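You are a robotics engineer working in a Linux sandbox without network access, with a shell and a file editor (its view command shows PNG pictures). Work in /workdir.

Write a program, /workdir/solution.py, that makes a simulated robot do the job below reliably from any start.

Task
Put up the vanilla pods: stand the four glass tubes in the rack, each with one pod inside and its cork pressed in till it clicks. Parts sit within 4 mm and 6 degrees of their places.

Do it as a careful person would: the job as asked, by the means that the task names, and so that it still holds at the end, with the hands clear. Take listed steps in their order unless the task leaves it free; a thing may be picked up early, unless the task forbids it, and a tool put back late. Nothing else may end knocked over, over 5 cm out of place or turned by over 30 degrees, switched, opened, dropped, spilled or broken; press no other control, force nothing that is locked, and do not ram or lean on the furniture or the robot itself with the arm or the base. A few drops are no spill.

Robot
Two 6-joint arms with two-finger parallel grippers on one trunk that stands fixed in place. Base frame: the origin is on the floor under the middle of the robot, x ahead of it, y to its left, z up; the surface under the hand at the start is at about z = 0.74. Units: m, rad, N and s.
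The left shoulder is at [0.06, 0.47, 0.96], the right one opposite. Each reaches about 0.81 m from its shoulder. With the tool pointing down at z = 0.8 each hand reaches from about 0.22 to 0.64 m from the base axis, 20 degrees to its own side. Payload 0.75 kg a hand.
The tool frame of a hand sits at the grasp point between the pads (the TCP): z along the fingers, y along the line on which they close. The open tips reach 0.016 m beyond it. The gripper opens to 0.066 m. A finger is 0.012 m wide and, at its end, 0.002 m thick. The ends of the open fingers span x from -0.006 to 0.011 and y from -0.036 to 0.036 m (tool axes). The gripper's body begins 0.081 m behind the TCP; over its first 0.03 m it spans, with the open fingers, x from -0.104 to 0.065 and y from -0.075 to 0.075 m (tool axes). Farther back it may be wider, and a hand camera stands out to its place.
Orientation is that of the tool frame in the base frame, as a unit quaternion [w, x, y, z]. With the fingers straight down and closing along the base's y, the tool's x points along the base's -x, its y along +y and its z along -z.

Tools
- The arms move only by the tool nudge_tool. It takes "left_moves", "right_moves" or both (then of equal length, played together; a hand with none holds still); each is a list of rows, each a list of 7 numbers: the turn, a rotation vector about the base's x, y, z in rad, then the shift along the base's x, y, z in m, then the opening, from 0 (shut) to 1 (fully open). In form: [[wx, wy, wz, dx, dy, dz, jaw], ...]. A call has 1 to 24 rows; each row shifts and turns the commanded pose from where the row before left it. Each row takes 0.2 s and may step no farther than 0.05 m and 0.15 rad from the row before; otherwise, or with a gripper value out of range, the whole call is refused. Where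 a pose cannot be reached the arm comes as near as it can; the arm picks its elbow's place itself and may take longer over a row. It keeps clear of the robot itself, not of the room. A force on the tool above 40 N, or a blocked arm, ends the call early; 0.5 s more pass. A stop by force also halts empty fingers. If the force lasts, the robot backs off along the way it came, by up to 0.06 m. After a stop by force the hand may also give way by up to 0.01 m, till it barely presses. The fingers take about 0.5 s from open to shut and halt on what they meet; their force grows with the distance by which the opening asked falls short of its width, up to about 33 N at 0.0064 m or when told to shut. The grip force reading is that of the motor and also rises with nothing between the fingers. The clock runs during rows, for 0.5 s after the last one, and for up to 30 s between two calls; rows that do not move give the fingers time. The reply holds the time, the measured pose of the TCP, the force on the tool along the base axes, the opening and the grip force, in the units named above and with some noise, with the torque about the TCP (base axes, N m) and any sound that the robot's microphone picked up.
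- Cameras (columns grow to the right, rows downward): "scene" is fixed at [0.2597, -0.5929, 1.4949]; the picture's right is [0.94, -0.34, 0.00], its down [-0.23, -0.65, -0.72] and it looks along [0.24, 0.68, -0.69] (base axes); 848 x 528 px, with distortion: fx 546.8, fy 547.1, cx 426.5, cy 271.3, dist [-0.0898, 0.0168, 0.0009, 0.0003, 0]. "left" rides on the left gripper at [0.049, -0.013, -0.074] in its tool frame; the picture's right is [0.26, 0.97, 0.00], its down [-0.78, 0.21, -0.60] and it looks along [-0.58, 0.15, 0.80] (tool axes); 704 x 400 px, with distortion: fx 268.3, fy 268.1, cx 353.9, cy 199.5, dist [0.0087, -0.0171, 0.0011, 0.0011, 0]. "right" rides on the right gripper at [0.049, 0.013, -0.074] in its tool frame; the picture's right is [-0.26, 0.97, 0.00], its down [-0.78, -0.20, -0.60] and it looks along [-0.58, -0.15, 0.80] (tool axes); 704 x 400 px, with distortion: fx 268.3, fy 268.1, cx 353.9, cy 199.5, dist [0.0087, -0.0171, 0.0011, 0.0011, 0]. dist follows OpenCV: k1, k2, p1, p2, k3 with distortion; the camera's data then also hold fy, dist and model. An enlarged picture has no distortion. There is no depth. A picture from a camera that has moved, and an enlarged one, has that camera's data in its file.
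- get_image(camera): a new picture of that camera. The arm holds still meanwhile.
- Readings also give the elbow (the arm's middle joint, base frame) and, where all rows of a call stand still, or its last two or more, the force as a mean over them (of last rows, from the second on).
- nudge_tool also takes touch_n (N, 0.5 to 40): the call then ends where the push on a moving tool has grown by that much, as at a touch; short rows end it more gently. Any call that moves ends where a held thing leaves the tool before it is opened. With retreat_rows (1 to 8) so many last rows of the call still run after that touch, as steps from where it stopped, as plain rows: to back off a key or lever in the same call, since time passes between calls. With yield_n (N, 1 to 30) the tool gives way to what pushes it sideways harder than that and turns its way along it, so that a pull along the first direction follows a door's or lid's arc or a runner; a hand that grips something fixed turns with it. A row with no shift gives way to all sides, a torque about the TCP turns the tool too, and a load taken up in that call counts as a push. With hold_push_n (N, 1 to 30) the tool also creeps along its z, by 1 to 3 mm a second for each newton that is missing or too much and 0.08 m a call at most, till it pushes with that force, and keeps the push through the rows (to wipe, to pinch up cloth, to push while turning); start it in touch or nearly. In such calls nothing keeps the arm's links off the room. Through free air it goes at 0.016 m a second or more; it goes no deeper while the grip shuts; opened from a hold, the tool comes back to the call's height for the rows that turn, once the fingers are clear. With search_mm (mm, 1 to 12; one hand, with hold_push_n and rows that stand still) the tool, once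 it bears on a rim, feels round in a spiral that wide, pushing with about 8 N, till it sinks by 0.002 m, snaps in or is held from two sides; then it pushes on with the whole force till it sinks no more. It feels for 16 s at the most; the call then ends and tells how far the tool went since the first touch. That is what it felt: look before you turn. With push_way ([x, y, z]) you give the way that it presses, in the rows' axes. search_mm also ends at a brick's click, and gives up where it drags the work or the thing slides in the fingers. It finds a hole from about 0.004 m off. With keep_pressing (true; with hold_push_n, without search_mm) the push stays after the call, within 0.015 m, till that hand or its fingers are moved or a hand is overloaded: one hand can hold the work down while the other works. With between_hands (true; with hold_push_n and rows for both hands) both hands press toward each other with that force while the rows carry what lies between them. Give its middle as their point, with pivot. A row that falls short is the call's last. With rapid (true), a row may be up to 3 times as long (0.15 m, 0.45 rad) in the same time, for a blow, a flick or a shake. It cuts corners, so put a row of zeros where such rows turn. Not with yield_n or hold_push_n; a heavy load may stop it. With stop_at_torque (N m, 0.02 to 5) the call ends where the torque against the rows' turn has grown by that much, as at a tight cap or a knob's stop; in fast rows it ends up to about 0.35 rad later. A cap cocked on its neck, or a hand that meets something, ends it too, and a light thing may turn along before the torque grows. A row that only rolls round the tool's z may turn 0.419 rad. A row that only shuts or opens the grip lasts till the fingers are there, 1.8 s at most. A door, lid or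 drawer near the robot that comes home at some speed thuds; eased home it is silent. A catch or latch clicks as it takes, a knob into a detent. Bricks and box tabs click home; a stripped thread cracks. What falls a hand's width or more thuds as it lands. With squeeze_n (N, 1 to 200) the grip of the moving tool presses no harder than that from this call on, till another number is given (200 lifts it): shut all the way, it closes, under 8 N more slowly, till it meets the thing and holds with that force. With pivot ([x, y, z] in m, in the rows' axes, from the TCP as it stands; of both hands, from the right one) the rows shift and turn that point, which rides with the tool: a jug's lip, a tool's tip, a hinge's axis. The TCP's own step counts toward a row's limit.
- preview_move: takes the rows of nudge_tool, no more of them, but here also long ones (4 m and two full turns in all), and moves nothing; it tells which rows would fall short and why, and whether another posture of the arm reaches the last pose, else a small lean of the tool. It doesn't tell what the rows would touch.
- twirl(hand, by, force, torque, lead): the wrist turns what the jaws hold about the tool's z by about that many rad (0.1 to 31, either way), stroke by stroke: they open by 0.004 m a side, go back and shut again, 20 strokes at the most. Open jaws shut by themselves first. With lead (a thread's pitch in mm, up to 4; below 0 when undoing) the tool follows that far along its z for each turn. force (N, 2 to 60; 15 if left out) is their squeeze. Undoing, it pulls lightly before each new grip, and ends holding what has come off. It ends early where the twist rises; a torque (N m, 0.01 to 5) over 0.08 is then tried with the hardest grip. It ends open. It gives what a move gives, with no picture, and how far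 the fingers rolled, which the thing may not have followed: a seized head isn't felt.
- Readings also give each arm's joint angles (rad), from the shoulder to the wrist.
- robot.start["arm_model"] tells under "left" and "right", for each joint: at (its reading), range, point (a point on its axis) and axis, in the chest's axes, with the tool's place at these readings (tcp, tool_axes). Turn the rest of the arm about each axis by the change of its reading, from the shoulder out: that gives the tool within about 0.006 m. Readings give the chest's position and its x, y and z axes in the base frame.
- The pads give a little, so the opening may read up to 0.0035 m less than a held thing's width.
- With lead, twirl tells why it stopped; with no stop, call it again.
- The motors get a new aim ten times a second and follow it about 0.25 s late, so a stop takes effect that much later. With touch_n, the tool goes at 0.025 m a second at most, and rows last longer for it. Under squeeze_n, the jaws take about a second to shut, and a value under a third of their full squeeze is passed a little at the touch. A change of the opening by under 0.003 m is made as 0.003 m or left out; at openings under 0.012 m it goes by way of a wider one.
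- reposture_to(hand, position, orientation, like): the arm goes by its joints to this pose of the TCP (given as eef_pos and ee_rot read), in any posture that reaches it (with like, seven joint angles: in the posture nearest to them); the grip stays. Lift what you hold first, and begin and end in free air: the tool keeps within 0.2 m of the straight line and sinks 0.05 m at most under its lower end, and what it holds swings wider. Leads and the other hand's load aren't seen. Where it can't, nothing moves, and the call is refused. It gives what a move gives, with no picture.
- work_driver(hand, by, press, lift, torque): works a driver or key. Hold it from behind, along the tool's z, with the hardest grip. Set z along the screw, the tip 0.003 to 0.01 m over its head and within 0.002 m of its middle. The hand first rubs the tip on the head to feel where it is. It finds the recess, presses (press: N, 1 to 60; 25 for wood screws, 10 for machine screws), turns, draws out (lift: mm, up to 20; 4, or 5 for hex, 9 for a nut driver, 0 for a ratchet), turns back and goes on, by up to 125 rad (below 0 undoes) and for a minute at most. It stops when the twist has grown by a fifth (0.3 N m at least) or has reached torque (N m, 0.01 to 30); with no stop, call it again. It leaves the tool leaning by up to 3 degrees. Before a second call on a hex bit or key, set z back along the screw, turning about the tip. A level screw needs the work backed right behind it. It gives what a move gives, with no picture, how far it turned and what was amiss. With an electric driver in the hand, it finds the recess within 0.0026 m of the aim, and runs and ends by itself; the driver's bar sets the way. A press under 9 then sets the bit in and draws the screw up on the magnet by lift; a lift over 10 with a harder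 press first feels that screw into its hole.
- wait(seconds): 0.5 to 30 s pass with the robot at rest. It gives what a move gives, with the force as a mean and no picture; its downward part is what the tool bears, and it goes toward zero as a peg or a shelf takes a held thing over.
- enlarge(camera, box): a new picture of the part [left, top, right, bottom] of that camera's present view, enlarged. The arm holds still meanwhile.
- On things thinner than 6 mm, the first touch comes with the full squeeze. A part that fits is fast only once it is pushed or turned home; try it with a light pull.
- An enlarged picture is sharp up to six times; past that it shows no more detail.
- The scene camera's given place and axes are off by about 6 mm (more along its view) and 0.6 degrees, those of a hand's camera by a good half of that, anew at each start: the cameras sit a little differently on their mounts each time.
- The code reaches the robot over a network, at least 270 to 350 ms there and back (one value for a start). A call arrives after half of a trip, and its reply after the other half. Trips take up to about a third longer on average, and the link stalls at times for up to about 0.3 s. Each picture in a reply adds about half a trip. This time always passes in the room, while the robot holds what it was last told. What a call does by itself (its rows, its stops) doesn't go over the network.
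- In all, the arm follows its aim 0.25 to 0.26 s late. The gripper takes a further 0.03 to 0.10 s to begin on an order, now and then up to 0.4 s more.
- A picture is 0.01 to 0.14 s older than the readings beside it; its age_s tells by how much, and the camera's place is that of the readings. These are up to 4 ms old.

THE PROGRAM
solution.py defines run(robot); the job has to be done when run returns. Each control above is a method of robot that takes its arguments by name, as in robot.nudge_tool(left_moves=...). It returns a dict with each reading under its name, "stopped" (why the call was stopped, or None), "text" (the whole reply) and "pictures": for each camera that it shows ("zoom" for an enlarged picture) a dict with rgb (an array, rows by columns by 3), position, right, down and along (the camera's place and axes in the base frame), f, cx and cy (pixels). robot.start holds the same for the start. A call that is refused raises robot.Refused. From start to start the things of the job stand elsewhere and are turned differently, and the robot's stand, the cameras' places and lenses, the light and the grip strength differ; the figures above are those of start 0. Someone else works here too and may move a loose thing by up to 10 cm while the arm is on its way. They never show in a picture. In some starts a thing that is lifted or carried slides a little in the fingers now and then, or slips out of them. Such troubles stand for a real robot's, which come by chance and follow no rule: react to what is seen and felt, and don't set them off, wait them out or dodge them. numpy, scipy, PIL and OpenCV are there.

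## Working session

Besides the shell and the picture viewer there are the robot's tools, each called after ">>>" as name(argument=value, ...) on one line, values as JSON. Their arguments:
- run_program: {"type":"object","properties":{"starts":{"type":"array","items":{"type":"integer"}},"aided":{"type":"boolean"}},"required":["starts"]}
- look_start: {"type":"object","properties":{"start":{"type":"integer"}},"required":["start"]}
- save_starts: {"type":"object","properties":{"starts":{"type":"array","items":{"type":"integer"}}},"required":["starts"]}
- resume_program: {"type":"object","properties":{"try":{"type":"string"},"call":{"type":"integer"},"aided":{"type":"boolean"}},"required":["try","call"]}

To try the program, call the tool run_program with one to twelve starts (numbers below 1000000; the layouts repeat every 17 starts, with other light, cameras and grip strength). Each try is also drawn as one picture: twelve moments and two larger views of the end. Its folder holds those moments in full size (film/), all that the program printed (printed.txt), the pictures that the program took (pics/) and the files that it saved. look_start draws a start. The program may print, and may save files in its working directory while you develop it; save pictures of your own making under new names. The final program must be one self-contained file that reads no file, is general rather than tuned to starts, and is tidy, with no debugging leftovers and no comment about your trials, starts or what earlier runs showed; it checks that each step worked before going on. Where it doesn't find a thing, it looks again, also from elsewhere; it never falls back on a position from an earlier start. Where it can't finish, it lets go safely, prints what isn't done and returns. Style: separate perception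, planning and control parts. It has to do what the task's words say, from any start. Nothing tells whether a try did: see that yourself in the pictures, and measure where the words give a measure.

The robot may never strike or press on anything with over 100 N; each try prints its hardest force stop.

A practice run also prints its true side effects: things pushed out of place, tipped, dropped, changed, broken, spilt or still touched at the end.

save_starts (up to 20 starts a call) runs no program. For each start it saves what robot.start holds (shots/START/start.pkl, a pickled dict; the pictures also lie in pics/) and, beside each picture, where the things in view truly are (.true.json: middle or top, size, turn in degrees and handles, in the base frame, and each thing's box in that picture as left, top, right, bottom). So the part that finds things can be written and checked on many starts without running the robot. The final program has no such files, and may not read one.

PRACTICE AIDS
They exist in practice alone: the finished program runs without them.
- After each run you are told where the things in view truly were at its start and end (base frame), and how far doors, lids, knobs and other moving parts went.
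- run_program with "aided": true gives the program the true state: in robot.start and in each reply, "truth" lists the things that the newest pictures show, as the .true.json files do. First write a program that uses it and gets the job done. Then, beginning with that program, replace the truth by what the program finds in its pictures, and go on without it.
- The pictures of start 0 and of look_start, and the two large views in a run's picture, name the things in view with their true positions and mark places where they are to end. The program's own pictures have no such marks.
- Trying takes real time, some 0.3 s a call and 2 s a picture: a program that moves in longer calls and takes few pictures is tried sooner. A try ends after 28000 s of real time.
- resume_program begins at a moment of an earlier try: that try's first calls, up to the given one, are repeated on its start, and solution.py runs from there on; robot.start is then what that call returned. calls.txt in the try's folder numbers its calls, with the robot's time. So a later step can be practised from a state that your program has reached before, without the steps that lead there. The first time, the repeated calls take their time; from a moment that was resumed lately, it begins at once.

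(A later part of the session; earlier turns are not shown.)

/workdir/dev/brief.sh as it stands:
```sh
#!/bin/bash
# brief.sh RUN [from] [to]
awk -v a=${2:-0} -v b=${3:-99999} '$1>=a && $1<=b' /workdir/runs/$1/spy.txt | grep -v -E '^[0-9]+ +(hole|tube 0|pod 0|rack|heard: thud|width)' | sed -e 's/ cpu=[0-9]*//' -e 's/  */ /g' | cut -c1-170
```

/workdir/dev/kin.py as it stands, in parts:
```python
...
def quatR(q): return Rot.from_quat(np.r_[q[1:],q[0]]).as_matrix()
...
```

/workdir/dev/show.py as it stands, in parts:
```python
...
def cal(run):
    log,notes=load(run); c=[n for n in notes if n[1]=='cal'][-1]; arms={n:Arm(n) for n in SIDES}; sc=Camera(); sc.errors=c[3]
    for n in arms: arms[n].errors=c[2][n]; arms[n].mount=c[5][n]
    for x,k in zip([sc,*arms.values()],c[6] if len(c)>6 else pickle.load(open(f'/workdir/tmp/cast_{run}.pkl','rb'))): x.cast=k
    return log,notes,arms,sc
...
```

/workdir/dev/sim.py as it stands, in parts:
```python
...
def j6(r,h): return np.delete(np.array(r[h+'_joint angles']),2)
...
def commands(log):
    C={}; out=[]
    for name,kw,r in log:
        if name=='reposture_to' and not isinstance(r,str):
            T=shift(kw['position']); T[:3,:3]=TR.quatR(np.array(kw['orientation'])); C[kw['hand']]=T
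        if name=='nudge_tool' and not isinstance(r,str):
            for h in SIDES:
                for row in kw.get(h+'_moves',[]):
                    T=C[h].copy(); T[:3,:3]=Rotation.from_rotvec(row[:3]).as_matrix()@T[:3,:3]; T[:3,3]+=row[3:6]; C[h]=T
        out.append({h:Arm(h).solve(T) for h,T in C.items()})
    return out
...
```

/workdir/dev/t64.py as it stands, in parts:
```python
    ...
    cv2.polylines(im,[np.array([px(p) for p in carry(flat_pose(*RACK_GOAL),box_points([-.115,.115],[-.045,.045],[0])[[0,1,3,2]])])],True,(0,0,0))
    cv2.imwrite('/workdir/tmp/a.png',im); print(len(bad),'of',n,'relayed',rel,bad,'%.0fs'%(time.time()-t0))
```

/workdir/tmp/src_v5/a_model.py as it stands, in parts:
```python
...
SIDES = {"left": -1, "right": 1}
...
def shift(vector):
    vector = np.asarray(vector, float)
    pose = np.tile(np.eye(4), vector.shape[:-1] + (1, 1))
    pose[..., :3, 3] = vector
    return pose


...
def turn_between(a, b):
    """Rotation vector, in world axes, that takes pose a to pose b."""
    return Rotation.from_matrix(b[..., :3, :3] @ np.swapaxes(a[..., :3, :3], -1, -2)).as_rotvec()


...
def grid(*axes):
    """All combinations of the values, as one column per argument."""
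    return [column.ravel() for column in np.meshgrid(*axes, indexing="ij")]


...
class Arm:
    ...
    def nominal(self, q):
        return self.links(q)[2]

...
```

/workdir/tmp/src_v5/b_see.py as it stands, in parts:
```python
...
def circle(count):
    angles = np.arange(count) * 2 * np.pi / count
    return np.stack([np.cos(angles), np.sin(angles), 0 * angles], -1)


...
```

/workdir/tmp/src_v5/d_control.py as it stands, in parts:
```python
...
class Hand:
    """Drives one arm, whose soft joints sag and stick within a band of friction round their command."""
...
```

View /workdir/runs/022_start65/film.png

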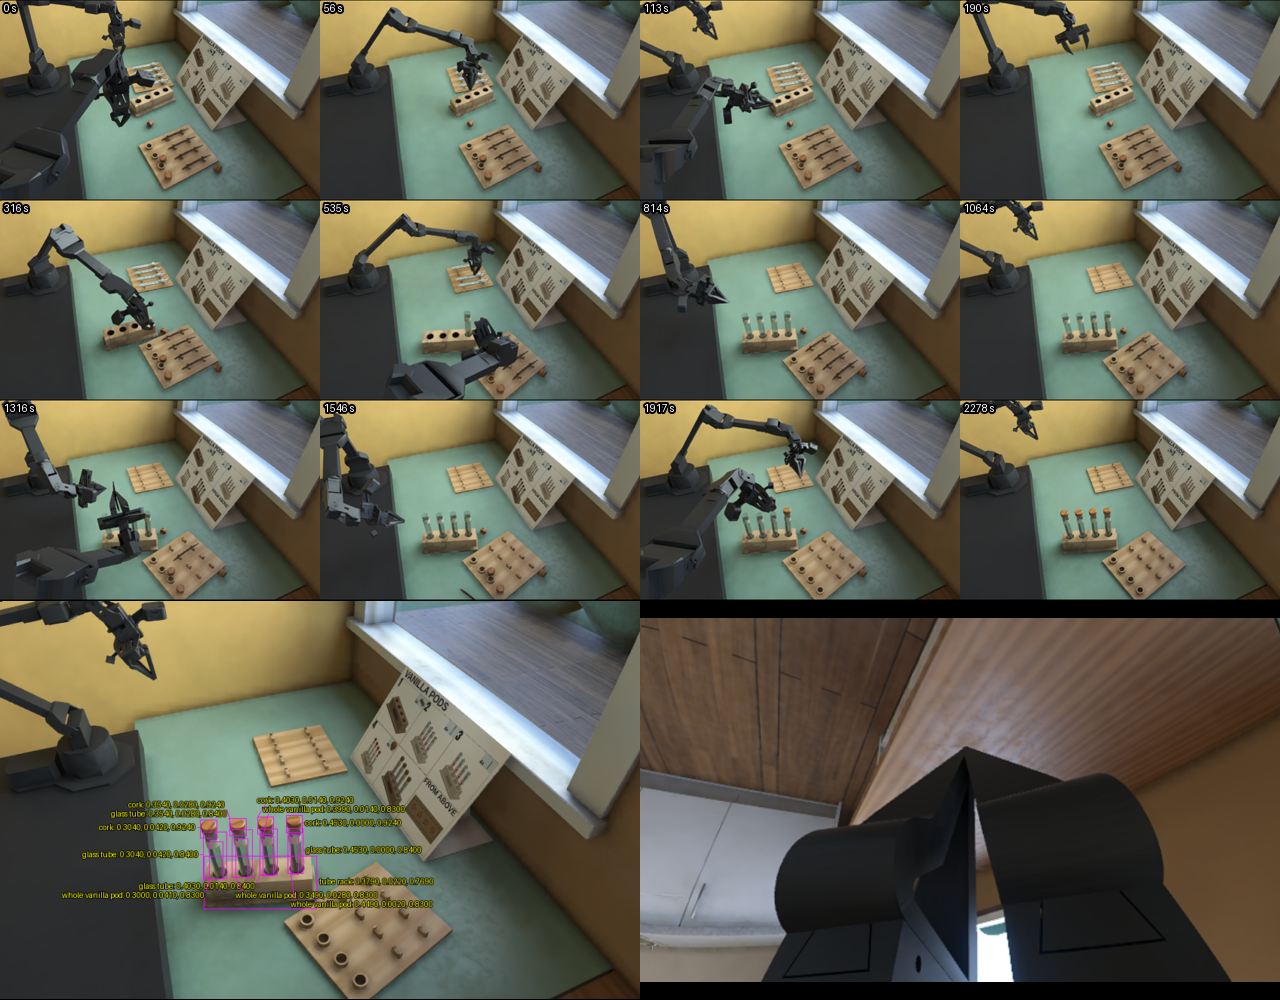

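```bash
cd /workdir; dev/brief.sh 022_start65 425 482 | grep -v 'cork 0'; dev/brief.sh 022_start65 545 582| grep -v 'cork 0'; echo; dev/brief.sh 022_start60 365 402; echo; dev/brief.sh 022_start54 570 640; echo;  dev/brief.sh 022_start65 690 760 | grep -v reg; cd dev; python show.py 022_start65 432 441; python show.py 022_start65 471 480
```

```text
439 SETBACK in fetch the fingers met something on their way
439 survey t=1044
459 world rack [ 0.378 0.024 -0.266] t|t|tp|tp
459 fetch pod 1 t=1094
459 chose right [576.1 -104.6 764.1] lean 21 angle 110
463 near pod 0.65 moved 1.0 at[575.7 -105.0 764.6] tilt 89
478 SETBACK in fetch the fingers met something on their way
478 survey t=1151
481 moved pod board [-0.002 0.001 0.009]
550 lower True [-0.2 0.1 2.4]
555 fetch pod 0 t=1348
555 chose right [575.1 -105.5 764.6] lean 20 angle 110
560 near pod 0.85 moved 0.5 at[575.0 -105.5 764.5] tilt 90
567 put_in right 0 t=1381
575 reg left True [-1.1 1.1 -0.9] head -44
579 reg left True [-0.8 -0.3 -1.1] head -132
580 reg scene False [-0.0 0.0 0.0] head 90
580 held pod 0.62 foot moved [0.2 -1.4 1.0] at[303.2 44.1 1009.0] tilt 0 
580 SETBACK in put_in the pod cannot be put in as it is held
580 survey t=1420

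365 reg scene False [0.0 -0.0 0.0] head 78
365 held pod 0.46 foot moved [1.7 -0.5 1.4] at[356.6 49.0 1007.1] tilt 1 
369 lower True [0.1 -0.3 -0.2]
374 fetch pod 0 t=912
374 chose right [600.2 -73.2 764.5] lean 22 angle 110
379 near pod 0.88 moved 0.4 at[600.4 -73.2 764.3] tilt 90
387 put_in right 0 t=944
395 reg left True [0.6 -0.3 -0.2] head -135
399 reg left True [1.4 0.2 0.9] head -45
400 reg scene False [0.0 -0.0 0.0] head 82
400 held pod 0.44 foot moved [2.2 -2.1 2.9] at[305.7 52.6 1010.2] tilt 1 
400 SETBACK in put_in the pod cannot be put in as it is held
400 survey t=982

571 survey t=1390
591 world rack [ 0.396 0.026 -0.149] tp|tpc|tpc|tpc
591 cork 0.54 at[400.5 -239.6 753.9] tilt 88
591 fetch cork 0 t=1431
591 chose right [400.5 -239.6 753.9] lean 52 angle 36
595 near cork None
595 SETBACK in fetch the cork is not where it was seen
595 survey t=1454
613 world rack [ 0.396 0.026 -0.149] tp|tpc|tpc|tpc
613 cork 0.55 at[380.3 -175.4 754.5] tilt 89
613 fetch cork 0 t=1499
613 chose right [380.3 -175.4 754.5] lean 35 angle 54
617 near cork 0.56 moved 1.4 at[380.8 -174.9 753.5] tilt 91
622 put_in right 0 t=1537
628 reg left True [0.1 -1.5 -0.2] head -106
630 reg left True [0.4 -1.5 -0.2] head -151
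631 reg scene True [-0.6 -1.0 -0.1] head 77
631 held cork 0.35 foot moved [-1.3 -3.9 1.6] at[317.5 33.7 952.2] tilt 2 

700 put_in right 3 t=1754
713 held cork 0.49 foot moved [-0.2 -1.0 0.5] at[453.2 2.8 949.7] tilt 1 
715 lower True [0.8 0.8 2.5]
720 fetch cork 2 t=1793
720 chose right [464.6 -204.9 768.0] lean 8 angle 30
723 near cork None
723 SETBACK in fetch the cork is not where it was seen
723 survey t=1798
743 world rack [ 0.378 0.024 -0.266] tp|tp|tp|tpc
743 cork 0.62 at[489.3 -242.7 764.1] tilt 1; 0.54 at[533.1 36.1 754.3] tilt 90; 0.32 at[666.8 -233.7 754.6] tilt 89
743 fetch cork 2 t=1846
743 chose right [489.3 -242.7 764.1] lean 31 angle 30
746 near cork 0.62 moved 2.8 at[490.3 -243.0 761.6] tilt 0
752 put_in right 2 t=1884
432 1033 r 4 [ 586.3 -101.4  765.3] lag [ -2  -6 -43  10  23 -11] F [-5 -4 -1] w23.9 
433 1034 r 4 [ 586.5 -101.9  766.5] lag [ -1  -4 -43   6  26  -6] F [14 10 -1] w23.9 
434 1036 r 4 [ 586.7 -102.2  766.5] lag [ -1  -5 -39   7  23  -6] F [15 12  0] w23.9 
435 1038 r 4 [ 586.5 -102.3  766. ] lag [ -1  -5 -41   7  26  -7] F [15 12 -1] w23.8 
436 1040 r 4 [ 586.5 -102.3  766. ] lag [ -1  -5 -41   7  26  -7] F [15 12  0] w23.8 
   settle 8 [-2.   0.2 -4.9] [-2.4 -1.5 -4.4] [-0.9 -0.  -0.1]
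437 1041 r 1 [ 586.  -102.8  765.7] lag [ -1  -5 -27   7  16  -9] F [12  9  1] w23.9 
438 1042 r 2 [ 585.9 -102.8  766. ] lag [ -1  -4 -28   7  16  -9] F [11  9  2] w23.9 
439 1044 r 9 [ 575.7 -106.7  818.4] lag [  0 -19 -32   6  17  -8] F [18 14 -3] w23.8 
   > survey []
440 1049 l 17 [ 377.6  391.8 1049. ] lag [-14 -12  -1   2  -1  -4] F [ 8 -7  2] w0.0 
471 1139 r 4 [ 591.6 -100.4  769.2] lag [  2  -4 -39  -7  16   3] F [12  9 -1] w23.9 
472 1141 r 4 [ 591.2 -101.4  768.9] lag [  2  -4 -37  -3  13   3] F [ 4  3 -1] w23.9 
473 1143 r 4 [ 591.8 -100.1  771.3] lag [  2  -4 -29  -7   8   3] F [9 6 0] w23.9 
474 1144 r 4 [ 591.9 -101.   768.2] lag [  2  -4 -39  -2  17   0] F [14 10 -1] w23.9 
475 1146 r 4 [ 590.5 -102.   768.1] lag [  2  -4 -39  -1  13  -2] F [-6 -4  0] w23.9 
   settle 8 [-2.7 -1.5 -2. ] [-2.7 -2.5 -4.3] [-0.5 -0.2 -0.2]
476 1147 r 1 [ 590.3 -102.   767. ] lag [  2  -4 -31  -3  18   0] F [18 13  2] w23.9 
477 1148 r 2 [ 590.3 -102.   767.5] lag [  2  -4 -29  -3  15  -4] F [-3 -2  1] w24.1 
478 1151 r 9 [ 577.8 -104.7  818. ] lag [  1 -18 -40  -6  13   2] F [16 12 -3] w23.9 
   > survey []
479 1155 r 17 [ 540.1 -477.9 1022.2] lag [  0 -24  -8  -3   0   2] F [14  0  0] w0.0 
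```

```bash
cd /workdir/dev; cat > t75.py <<'E'
from show import *
import matplotlib; matplotlib.use('Agg'); import matplotlib.pyplot as plt
runs=sys.argv[1:]; fig,ax=plt.subplots(len(runs),2,figsize=(16,2.6*len(runs)),squeeze=False)
for run,row in zip(runs,ax):
    log,notes,arms,sc=cal(run); C=commands(log)
    for h,a in zip(SIDES,row):
        D=[]
        for i,(n,kw,r) in enumerate(log):
            if n=='nudge_tool' and h+'_moves' in kw and not isinstance(r,str):
                q=j6(r,h); A=arms[h]; D.append([i,*(1e3*(A.nominal(C[i][h])-A.nominal(q+Hand.SAG))[:3,3]),q[2]])
            if n=='reposture_to' and kw['hand']==h: a.axvline(i,color='k')
        D=np.array(D)
        for k,c in enumerate('rgb'): a.plot(D[:,0],D[:,k+1],c+'.',ms=3)
        a.plot(D[D[:,4]<.62,0],0*D[D[:,4]<.62,0]-11,'k|'); a.set_ylim(-12,12); a.grid(); a.set_title(run+' '+h,fontsize=8)
plt.tight_layout(); plt.savefig('/workdir/tmp/a.png',dpi=90)
E
python t75.py 022_start65 022_start60 021_start35 022_start57 2>&1 | tail -3; sed -n 36,60p sim.py
```

```text
    import matplotlib; matplotlib.use('Agg'); import matplotlib.pyplot as plt
    ^^^^^^^^^^^^^^^^^
ModuleNotFoundError: No module named 'matplotlib'
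def commands(log):
    C={}; out=[]
    for name,kw,r in log:
        if name=='reposture_to' and not isinstance(r,str):
            T=shift(kw['position']); T[:3,:3]=TR.quatR(np.array(kw['orientation'])); C[kw['hand']]=T
        if name=='nudge_tool' and not isinstance(r,str):
            for h in SIDES:
                for row in kw.get(h+'_moves',[]):
                    T=C[h].copy(); T[:3,:3]=Rotation.from_rotvec(row[:3]).as_matrix()@T[:3,:3]; T[:3,3]+=row[3:6]; C[h]=T
        out.append({h:Arm(h).solve(T) for h,T in C.items()})
    return out
def calibrated(run,cal=None):
    log,notes=load(run); arms={n:mkarm(n) for n in SIDES}; sc=Camera()
    ae,sc.errors,F=pickle.load(open(f'/workdir/tmp/cal_{cal or run}.pkl','rb'))
    for n in arms: arms[n].errors=ae[n]
    st=int(run.split('start')[1]); w=tworld(st)
    A=np.array([w.fixtures[n][:2] for n in F]); B=np.array([F[n][:2] for n in F]); a=A-A.mean(0); b=B-B.mean(0)
    yaw=np.arctan2((a[:,0]*b[:,1]-a[:,1]*b[:,0]).sum(),(a*b).sum()); G=flat_pose(*B.mean(0),yaw)@flat_pose(*-A.mean(0),0)
    for p in w.loose: p.pose=G@p.pose
    w.fixtures=F; w.G=G
    return log,arms,sc,w
def crop(v,c,half,n=140,img=None):
    uv,d=v.project(np.array([c])); k=half*v.focal/d[0]/(n/2); M=np.array([[k,0,uv[0,0]-k*n/2],[0,k,uv[0,1]-k*n/2]])
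    return cv2.warpAffine(v.rgb if img is None else img,M,(n,n),flags=cv2.INTER_CUBIC|cv2.WARP_INVERSE_MAP),M
def tiles(ims,cols,name='a'):
```

```bash
cd /workdir/dev; cat > t75.py <<'E'
from show import *
runs=sys.argv[1:]; rows=[]
for run in runs:
    log,notes,arms,sc=cal(run); C=commands(log); row=[]
    for h in SIDES:
        im=np.full((200,950,3),255,np.uint8)
        for y in (-10,-5,0,5,10): cv2.line(im,(0,100-8*y),(950,100-8*y),(200,200,200))
        for i,(n,kw,r) in enumerate(log):
            if n=='nudge_tool' and h+'_moves' in kw and not isinstance(r,str):
                q=j6(r,h); A=arms[h]; d=1e3*(A.nominal(C[i][h])-A.nominal(q+Hand.SAG))[:3,3]
                for v,c in zip(d,((0,0,255),(0,170,0),(255,0,0))): cv2.circle(im,(i,int(100-8*v)),1,c,-1)
                if q[2]<.65: cv2.line(im,(i,190),(i,199),(0,0,0))
            if n=='reposture_to' and kw['hand']==h: cv2.line(im,(i,0),(i,199),(0,0,0))
        cv2.putText(im,run+' '+h,(30,14),0,.45,(0,0,0)); row.append(im)
    rows.append(np.hstack(row))
cv2.imwrite('/workdir/tmp/a.png',np.vstack(rows))
E
python t75.py 022_start65 022_start60 021_start35 022_start57 2>&1 | tail -3
```

```text
(no output)
```

View /workdir/tmp/a.png

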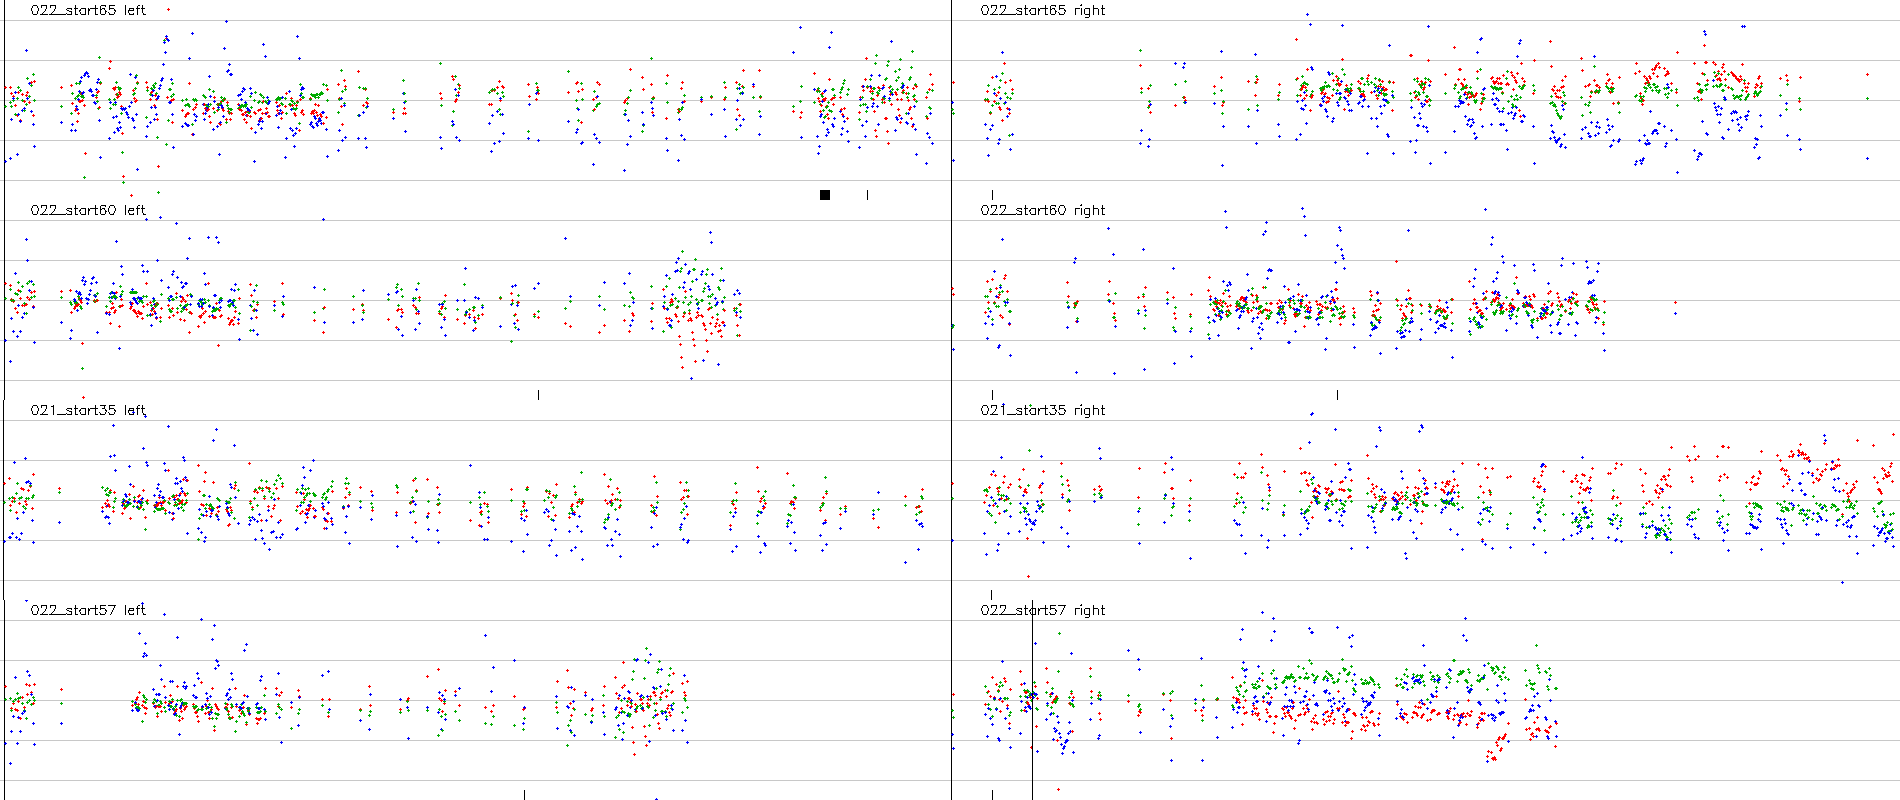

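```bash
cd /workdir/dev; cat > t76.py <<'E'
from show import *
def cmds(log,ds,dr):
    C={}; out=[]
    for name,kw,r in log:
        if name=='reposture_to' and not isinstance(r,str):
            T=shift(kw['position']); T[:3,:3]=TR.quatR(np.array(kw['orientation'])); C[kw['hand']]=T
        if name=='nudge_tool' and not isinstance(r,str):
            for h in SIDES:
                for row in kw.get(h+'_moves',[]):
                    T=C[h].copy(); T[:3,:3]=Rotation.from_rotvec(np.round(row[:3],dr)).as_matrix()@T[:3,:3]; T[:3,3]+=np.round(row[3:6],ds); C[h]=T
        out.append(dict(C))
    return out
for run in sys.argv[1:]:
    log,notes,arms,sc=cal(run)
    for ds,dr in ((9,9),(4,4),(4,3),(5,5),(3,3)):
        C=cmds(log,ds,dr); s=''
        for h in SIDES:
            I=[i for i,(n,kw,r) in enumerate(log) if n=='nudge_tool' and h+'_moves' in kw and not isinstance(r,str)]
            D=np.array([np.r_[(C[i][h]-T)[:3,3],turn_between(T,C[i][h])] for i in I for T in [arms[h].nominal(j6(log[i][2],h)+Hand.SAG)]])*1e3
            s+=' %s %s'%(h[0],np.median(D[-80:],0).round(1))
        print(run,ds,dr,s)
E
python t76.py 022_start65 021_start35 022_start57; head -c 600 ../runs/022_start57/calls.txt
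```

```text
022_start65 9 9  l [ 0.1  0.9 -2.9  2.6  2.2 -3.5] r [ 2.9  1.2 -3.6 -0.4 -0.   2.2]
022_start65 4 4  l [-0.2  0.9 -3.2  1.6  2.5 -1.9] r [-0.3 -0.3 -1.3  1.5  1.6  0.7]
022_start65 4 3  l [ -0.2   0.9  -3.2 -22.3  -3.4  -5.8] r [-0.3 -0.3 -1.3  5.1  5.  -8.2]
022_start65 5 5  l [ 0.2  0.9 -2.8  2.6  2.2 -3.4] r [ 2.9  1.2 -3.5 -0.5 -0.2  2.2]
022_start65 3 3  l [ 34.7   0.8 -19.6 -22.3  -3.4  -5.8] r [-8.6 17.9 -2.4  5.1  5.  -8.2]
021_start35 9 9  l [-0.9 -0.9 -3.   0.6  2.5  0.3] r [ 3.8 -0.8 -3.6  0.9  4.6 -0.2]
021_start35 4 4  l [ 0.3  0.8 -2.2 -1.4  2.9 -0. ] r [-0.9  0.2 -1.5  1.1  5.4 -1.4]
021_start35 4 3  l [ 0.3  0.8 -2.2 14.4  6.9 -4. ] r [-0.9  0.2 -1.5 -2.1  5.7 16.8]
021_start35 5 5  l [-0.9 -0.7 -2.8  0.6  2.3  0.3] r [ 3.8 -1.  -3.7  1.2  4.9 -0.3]
021_start35 3 3  l [ 55.1 -47.2 -53.9  14.4   6.9  -4. ] r [ -7.4 -46.4  11.4  -2.1   5.7  16.8]
022_start57 9 9  l [-0.2 -1.2 -1.2  4.1  0.2 -2.9] r [-2.8  2.9 -0.8 -1.2 -1.  -1. ]
022_start57 4 4  l [-0.4  0.6 -1.9  4.   0.6 -3.2] r [ 0.1 -0.4 -1.5 -1.1 -0.4 -1. ]
022_start57 4 3  l [-0.4  0.6 -1.9  1.8  1.9 -7. ] r [ 0.1 -0.4 -1.5 -6.9 -8.1 10.7]
022_start57 5 5  l [-0.  -1.5 -1.2  4.   0.2 -3. ] r [-2.8  3.  -0.8 -1.2 -0.9 -0.8]
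022_start57 3 3  l [13.5 17.2  8.1  1.8  1.9 -7. ] r [14.3 11.2  0.5 -6.9 -8.1 10.7]
1 1.0 s reposture_to
2 4.4 s nudge_tool
3 7.8 s nudge_tool
4 9.0 s reposture_to
5 13.6 s nudge_tool
6 14.2 s enlarge
7 14.7 s enlarge
8 15.3 s enlarge
9 15.8 s enlarge
10 20.2 s nudge_tool
11 24.5 s nudge_tool
12 24.8 s enlarge
13 29.6 s nudge_tool
14 29.9 s enlarge
15 33.0 s nudge_tool
16 33.3 s enlarge
17 38.0 s nudge_tool
18 42.2 s nudge_tool
19 42.6 s enlarge
20 46.0 s nudge_tool
21 46.5 s enlarge
22 51.7 s nudge_tool
23 52.0 s enlarge
24 56.8 s nudge_tool
25 57.2 s enlarge
26 61.5 s nudge_tool
27 65.6 s nudge_tool
28 65.9 s enlarge
29 69.5 s nudge_tool
30 69.8 s enlarge
31 72.8 s nudge_to
```

```bash
cd /workdir; ls; wc -l src/*; cat dev/build.sh; ls runs | tail -5
```

```text
dev
pics
runs
shots
solution.py
src
start0
tmp
   284 src/a_model.py
   488 src/b_parts.py
   351 src/b_see.py
   552 src/c_plan.py
   215 src/d_control.py
   435 src/e_job.py
  2325 total
#!/bin/bash
cd /workdir/src; cat a_model.py b_see.py b_parts.py c_plan.py d_control.py $(ls e_job.py 2>/dev/null) > ../solution.py
for f in "$@"; do cat ../dev/$f.py >> ../solution.py; done
python -c "import ast;ast.parse(open('../solution.py').read())"; wc -l ../solution.py
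022_start57
022_start60
022_start65
022_start66
022_start68
```

```bash
cd /workdir; cat src/d_control.py
```

```text
# =============================================================================
# Control: moving the arms, gripping, taking pictures
# =============================================================================

class Setback(Exception):
    """A step could not be done or did not work; the job looks again and tries anew."""


class NoPath(Setback):
    """No free way was found; nothing has moved."""


class Hand:
    """Drives one arm, whose soft joints sag and stick within a band of friction round their command."""

    SAG = np.array([0, -21, -7, 2, 0, 0]) * 1e-3
    FRICTION = np.array([2.5, 10.5, 4.5, 2.5, 2.5, 2]) * 1e-3
    SCATTER = np.array([1, 2, 1.5, 1.5, 1.5, 1.5]) * 1e-3
    STIFFNESS = np.array([64, 200, 235, 75, 80, 60])

    def __init__(self, rig, name):
        self.rig, self.name, self.arm = rig, name, Arm(name)
        self.arm.mount = inverse(self.arm.nominal(self.q)) @ reported_pose(rig.readings["pictures"][name])
        self.sag = self.SAG.copy()
        self.command = None  # joint command; None while it is not known
        self.jaw = 1.0
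        self.held = None

    @property
    def q(self):
        return np.delete(np.array(self.rig.readings[self.name + "_joint angles"], float), 2)

    @property
    def pose(self):
        return self.arm.tool(self.q)

    @property
    def opening(self):
        return self.rig.readings[self.name + "_gripper_width"]

    def anchor(self):
        """Command the present posture absolutely, so that the command is known."""
        command = np.clip(self.q, JOINT_LOW - 0.05, JOINT_HIGH + 0.05) + self.sag
        pose = self.arm.nominal(command)
        self.rig.call("reposture_to", hand=self.name, position=pose[:3, 3].tolist(),
                      orientation=np.roll(Rotation.from_matrix(pose[:3, :3]).as_quat(), 1).tolist(),
                      like=np.insert(command, 2, 0.0).tolist())
        self.command = command

    def send(self, commands, **options):
        """Play joint commands as rows of the tool."""
        if self.command is None:
            self.anchor()
        commands = np.vstack([joint_line(self.command, commands[0], 0.05), commands[1:]])
        poses = self.arm.nominal(commands)
        rows = np.column_stack([turn_between(poses[:-1], poses[1:]), np.diff(poses[:, :3, 3], axis=0),
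                                np.full(len(commands) - 1, self.jaw)])
        self.command = None
        for chunk in np.array_split(rows, (len(rows) + 23) // 24):
            reply = self.rig.call("nudge_tool", **{self.name + "_moves": chunk.tolist()}, **options)
            if reply["stopped"] or "out of reach" in reply["text"]:
                raise Setback(f"the {self.name} arm stopped: {reply['stopped'] or 'out of reach'}")
        self.command = commands[-1]

    def follow(self, postures, step=0.028, strain=None):
        """Go through the postures by about `step` metres a row.

        `strain` is added to the commands to bear a load. Without it the way is free and the sag is learned.
        """
        corners = np.vstack([self.q, postures])
        line = np.vstack([corners[:1]] + [joint_line(a, b, 0.005)[1:] for a, b in zip(corners, corners[1:])])
        poses = self.arm.nominal(line)
        effort = np.maximum(np.linalg.norm(np.diff(poses[:, :3, 3], axis=0), axis=1) / step,
                            np.linalg.norm(turn_between(poses[:-1], poses[1:]), axis=1) / min(0.095, 6 * step))
        effort = np.r_[0, np.cumsum(effort + 1e-9)]
        marks = np.linspace(0, effort[-1], int(effort[-1]) + 2)[1:]
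        offset = self.sag if strain is None else self.sag + strain
        commands, reached, way = [], self.q, np.zeros(6)
        for target in np.column_stack([np.interp(marks, effort, joint) for joint in line.T]):
            moving = np.abs(target - reached) > 0.0005
            way = np.where(moving, np.sign(target - reached), way)
            reached = np.where(moving, target, reached)
            commands.append(reached + offset + way * self.FRICTION)
        self.send(np.array(commands + commands[-1:] * 2 + [reached + offset]))
        if strain is None:
            self.sag = np.clip(self.sag + 0.5 * (reached - self.q), self.SAG - 0.02, self.SAG + 0.02)

    def slide(self, pose, step=0.012, strain=None):
        """Take the tool straight to a pose."""
        line = tool_line(self.arm, self.pose, pose)
        if joint_margin(line[1:]).min() < -0.04 or np.abs(np.diff(line, axis=0)).max() > 0.3:
            raise Setback(f"the {self.name} arm has no straight way")
        self.follow(line[1:], step, strain)

    def settle(self, pose, point=np.zeros(3), tolerance=0.001):
        """Trim the tool's pose, above all at a point of the tool frame, by as few joints as will do."""
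        for _ in range(8):
            slopes = self.arm.slopes(self.q, point) * [[1], [1], [0.6], [0.04], [0.04], [0.04]]
            error = np.r_[(carry(pose, point[None]) - carry(self.pose, point[None]))[0] * [1, 1, 0.6],
                          0.04 * turn_between(self.pose, pose)]
            if np.linalg.norm(error) < tolerance:
                return
            trims = []
            for used in itertools.product((0, 1), repeat=6):
                moved = slopes * used
                trim = np.linalg.solve(moved.T @ moved + 1e-4 * np.eye(6), moved.T @ error)
                trims.append((((error - moved @ trim) ** 2).sum() + ((moved * self.SCATTER) ** 2).sum(), trim))
            trim = min(trims, key=lambda entry: entry[0])[1]
            if not trim.any():
                return
            self.follow([self.q + trim])

    def haul(self, poses):
        """Take the tool through poses against a level drag that is learned on the way."""
        pull = np.zeros(3)
        for pose in poses:
            behind = (pose - self.pose)[:3, 3] * [1, 1, 0]
            strain = self.strain_for(np.linalg.norm(pull) * unit(behind), np.zeros(3))
            self.follow([self.arm.solve(pose)], 0.008, strain)
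            pull = min(8.0, max(0.0, np.linalg.norm(pull) + 150 * (pose - self.pose)[:3, 3] @ unit(behind))) * unit(behind)

    def strain_for(self, force, point):
        """Joint deflections with which a point of the tool frame pushes with the force."""
        return force @ self.arm.slopes(self.q, point)[:3] / self.STIFFNESS

    def relax(self):
        """Stop pushing on anything."""
        self.send((self.q + self.sag)[None])

    def grip(self, opening, squeeze=None):
        """Set the opening in metres, and wait for the fingers."""
        self.jaw = float(np.clip(opening / FULL_OPENING, 0, 1))
        if self.command is None:
            self.anchor()
        self.send(np.tile(self.command, (4 if squeeze else 2, 1)), **({"squeeze_n": squeeze} if squeeze else {}))

    @contextlib.contextmanager
    def way_back(self, pose, opening=None):
        """After a setback in a tight place, stop pushing, open if told, and go straight back to the pose."""
        try:
            yield
        except Setback:
            self.relax()
            if opening is not None:
                self.grip(opening)
            self.slide(pose, strain=0)
            raise


class Rig:
    """The robot with its two hands and three cameras."""

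    def __init__(self, robot):
        self.robot, self.readings = robot, dict(robot.start)
        self.lenses = dict(robot.start["pictures"])
        self.scene = Camera()
        self.snaps = 0  # how many the microphone has heard
        self.hands = {name: Hand(self, name) for name in SIDES}

    def call(self, tool, **arguments):
        try:
            reply = getattr(self.robot, tool)(**arguments)
        except self.robot.Refused as refusal:
            raise Setback(f"{tool} was refused: {refusal}") from refusal
        self.readings.update(reply)
        self.snaps += any(line.startswith("heard") and ("snap" in line or "click" in line)
                          for line in reply["text"].splitlines())
        return reply

    def other(self, hand):
        return next(each for each in self.hands.values() if each is not hand)

    def solids_of(self, hand):
        return arm_solids(hand.arm, hand.q, hand.opening)

    def travel(self, hand, goal, solids):
        """Move a hand through free air to a posture."""
        if np.abs(goal - hand.q).max() < 0.02:
            return
        opening = hand.opening if hand.held else max(hand.opening, hand.jaw * FULL_OPENING)
        path = plan_path(hand.arm, hand.q, goal, opening, solids + self.solids_of(self.other(hand)), hand.held)
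        if path is None:
            raise NoPath(f"the {hand.name} arm has no free path")
        hand.follow(path)

    def camera_pose(self, name):
        if name == "scene":
            return self.scene.corrected(reported_pose(self.lenses[name]), None)
        return self.hands[name].pose @ self.hands[name].arm.camera_in_tool()

    def look(self, name, points=None):
        """A view from a camera, enlarged so that it just holds the points; None if they are out of sight."""
        lens = self.lenses[name]
        size = np.array(lens["rgb"].shape[1::-1])
        low, high = np.zeros(2), size
        if points is not None:
            local = carry(inverse(self.camera_pose(name)), points)
            flat = np.clip(local[:, :2] / np.maximum(local[:, 2:], 0.02), -1.4, 1.4)
            flat *= 1 + lens["dist"][0] * (flat ** 2).sum(1, keepdims=True)
            pixels = np.clip(flat * lens["f"] + [lens["cx"], lens["cy"]], 0, size)
            if np.ptp(pixels, axis=0).min() < 3:
                return None
            span = size * np.clip((np.ptp(pixels, axis=0) / size).max(), 1 / 6, 1)
            low = np.clip((pixels.min(0) + pixels.max(0) - span) / 2, 0, size - span)
            high = low + span
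        reply = self.call("enlarge", camera=name, box=np.r_[low, high].round().astype(int).tolist())
        blockers = [(hand.arm, hand.q, hand.opening) for hand in self.hands.values()]
        if name == "scene":
            return View(reply["pictures"]["zoom"], self.scene, None, blockers)
        return View(reply["pictures"]["zoom"], self.hands[name].arm, self.hands[name].q, blockers)

    def look_with(self, names, points):
        return [view for view in (self.look(name, points) for name in names) if view is not None]
```

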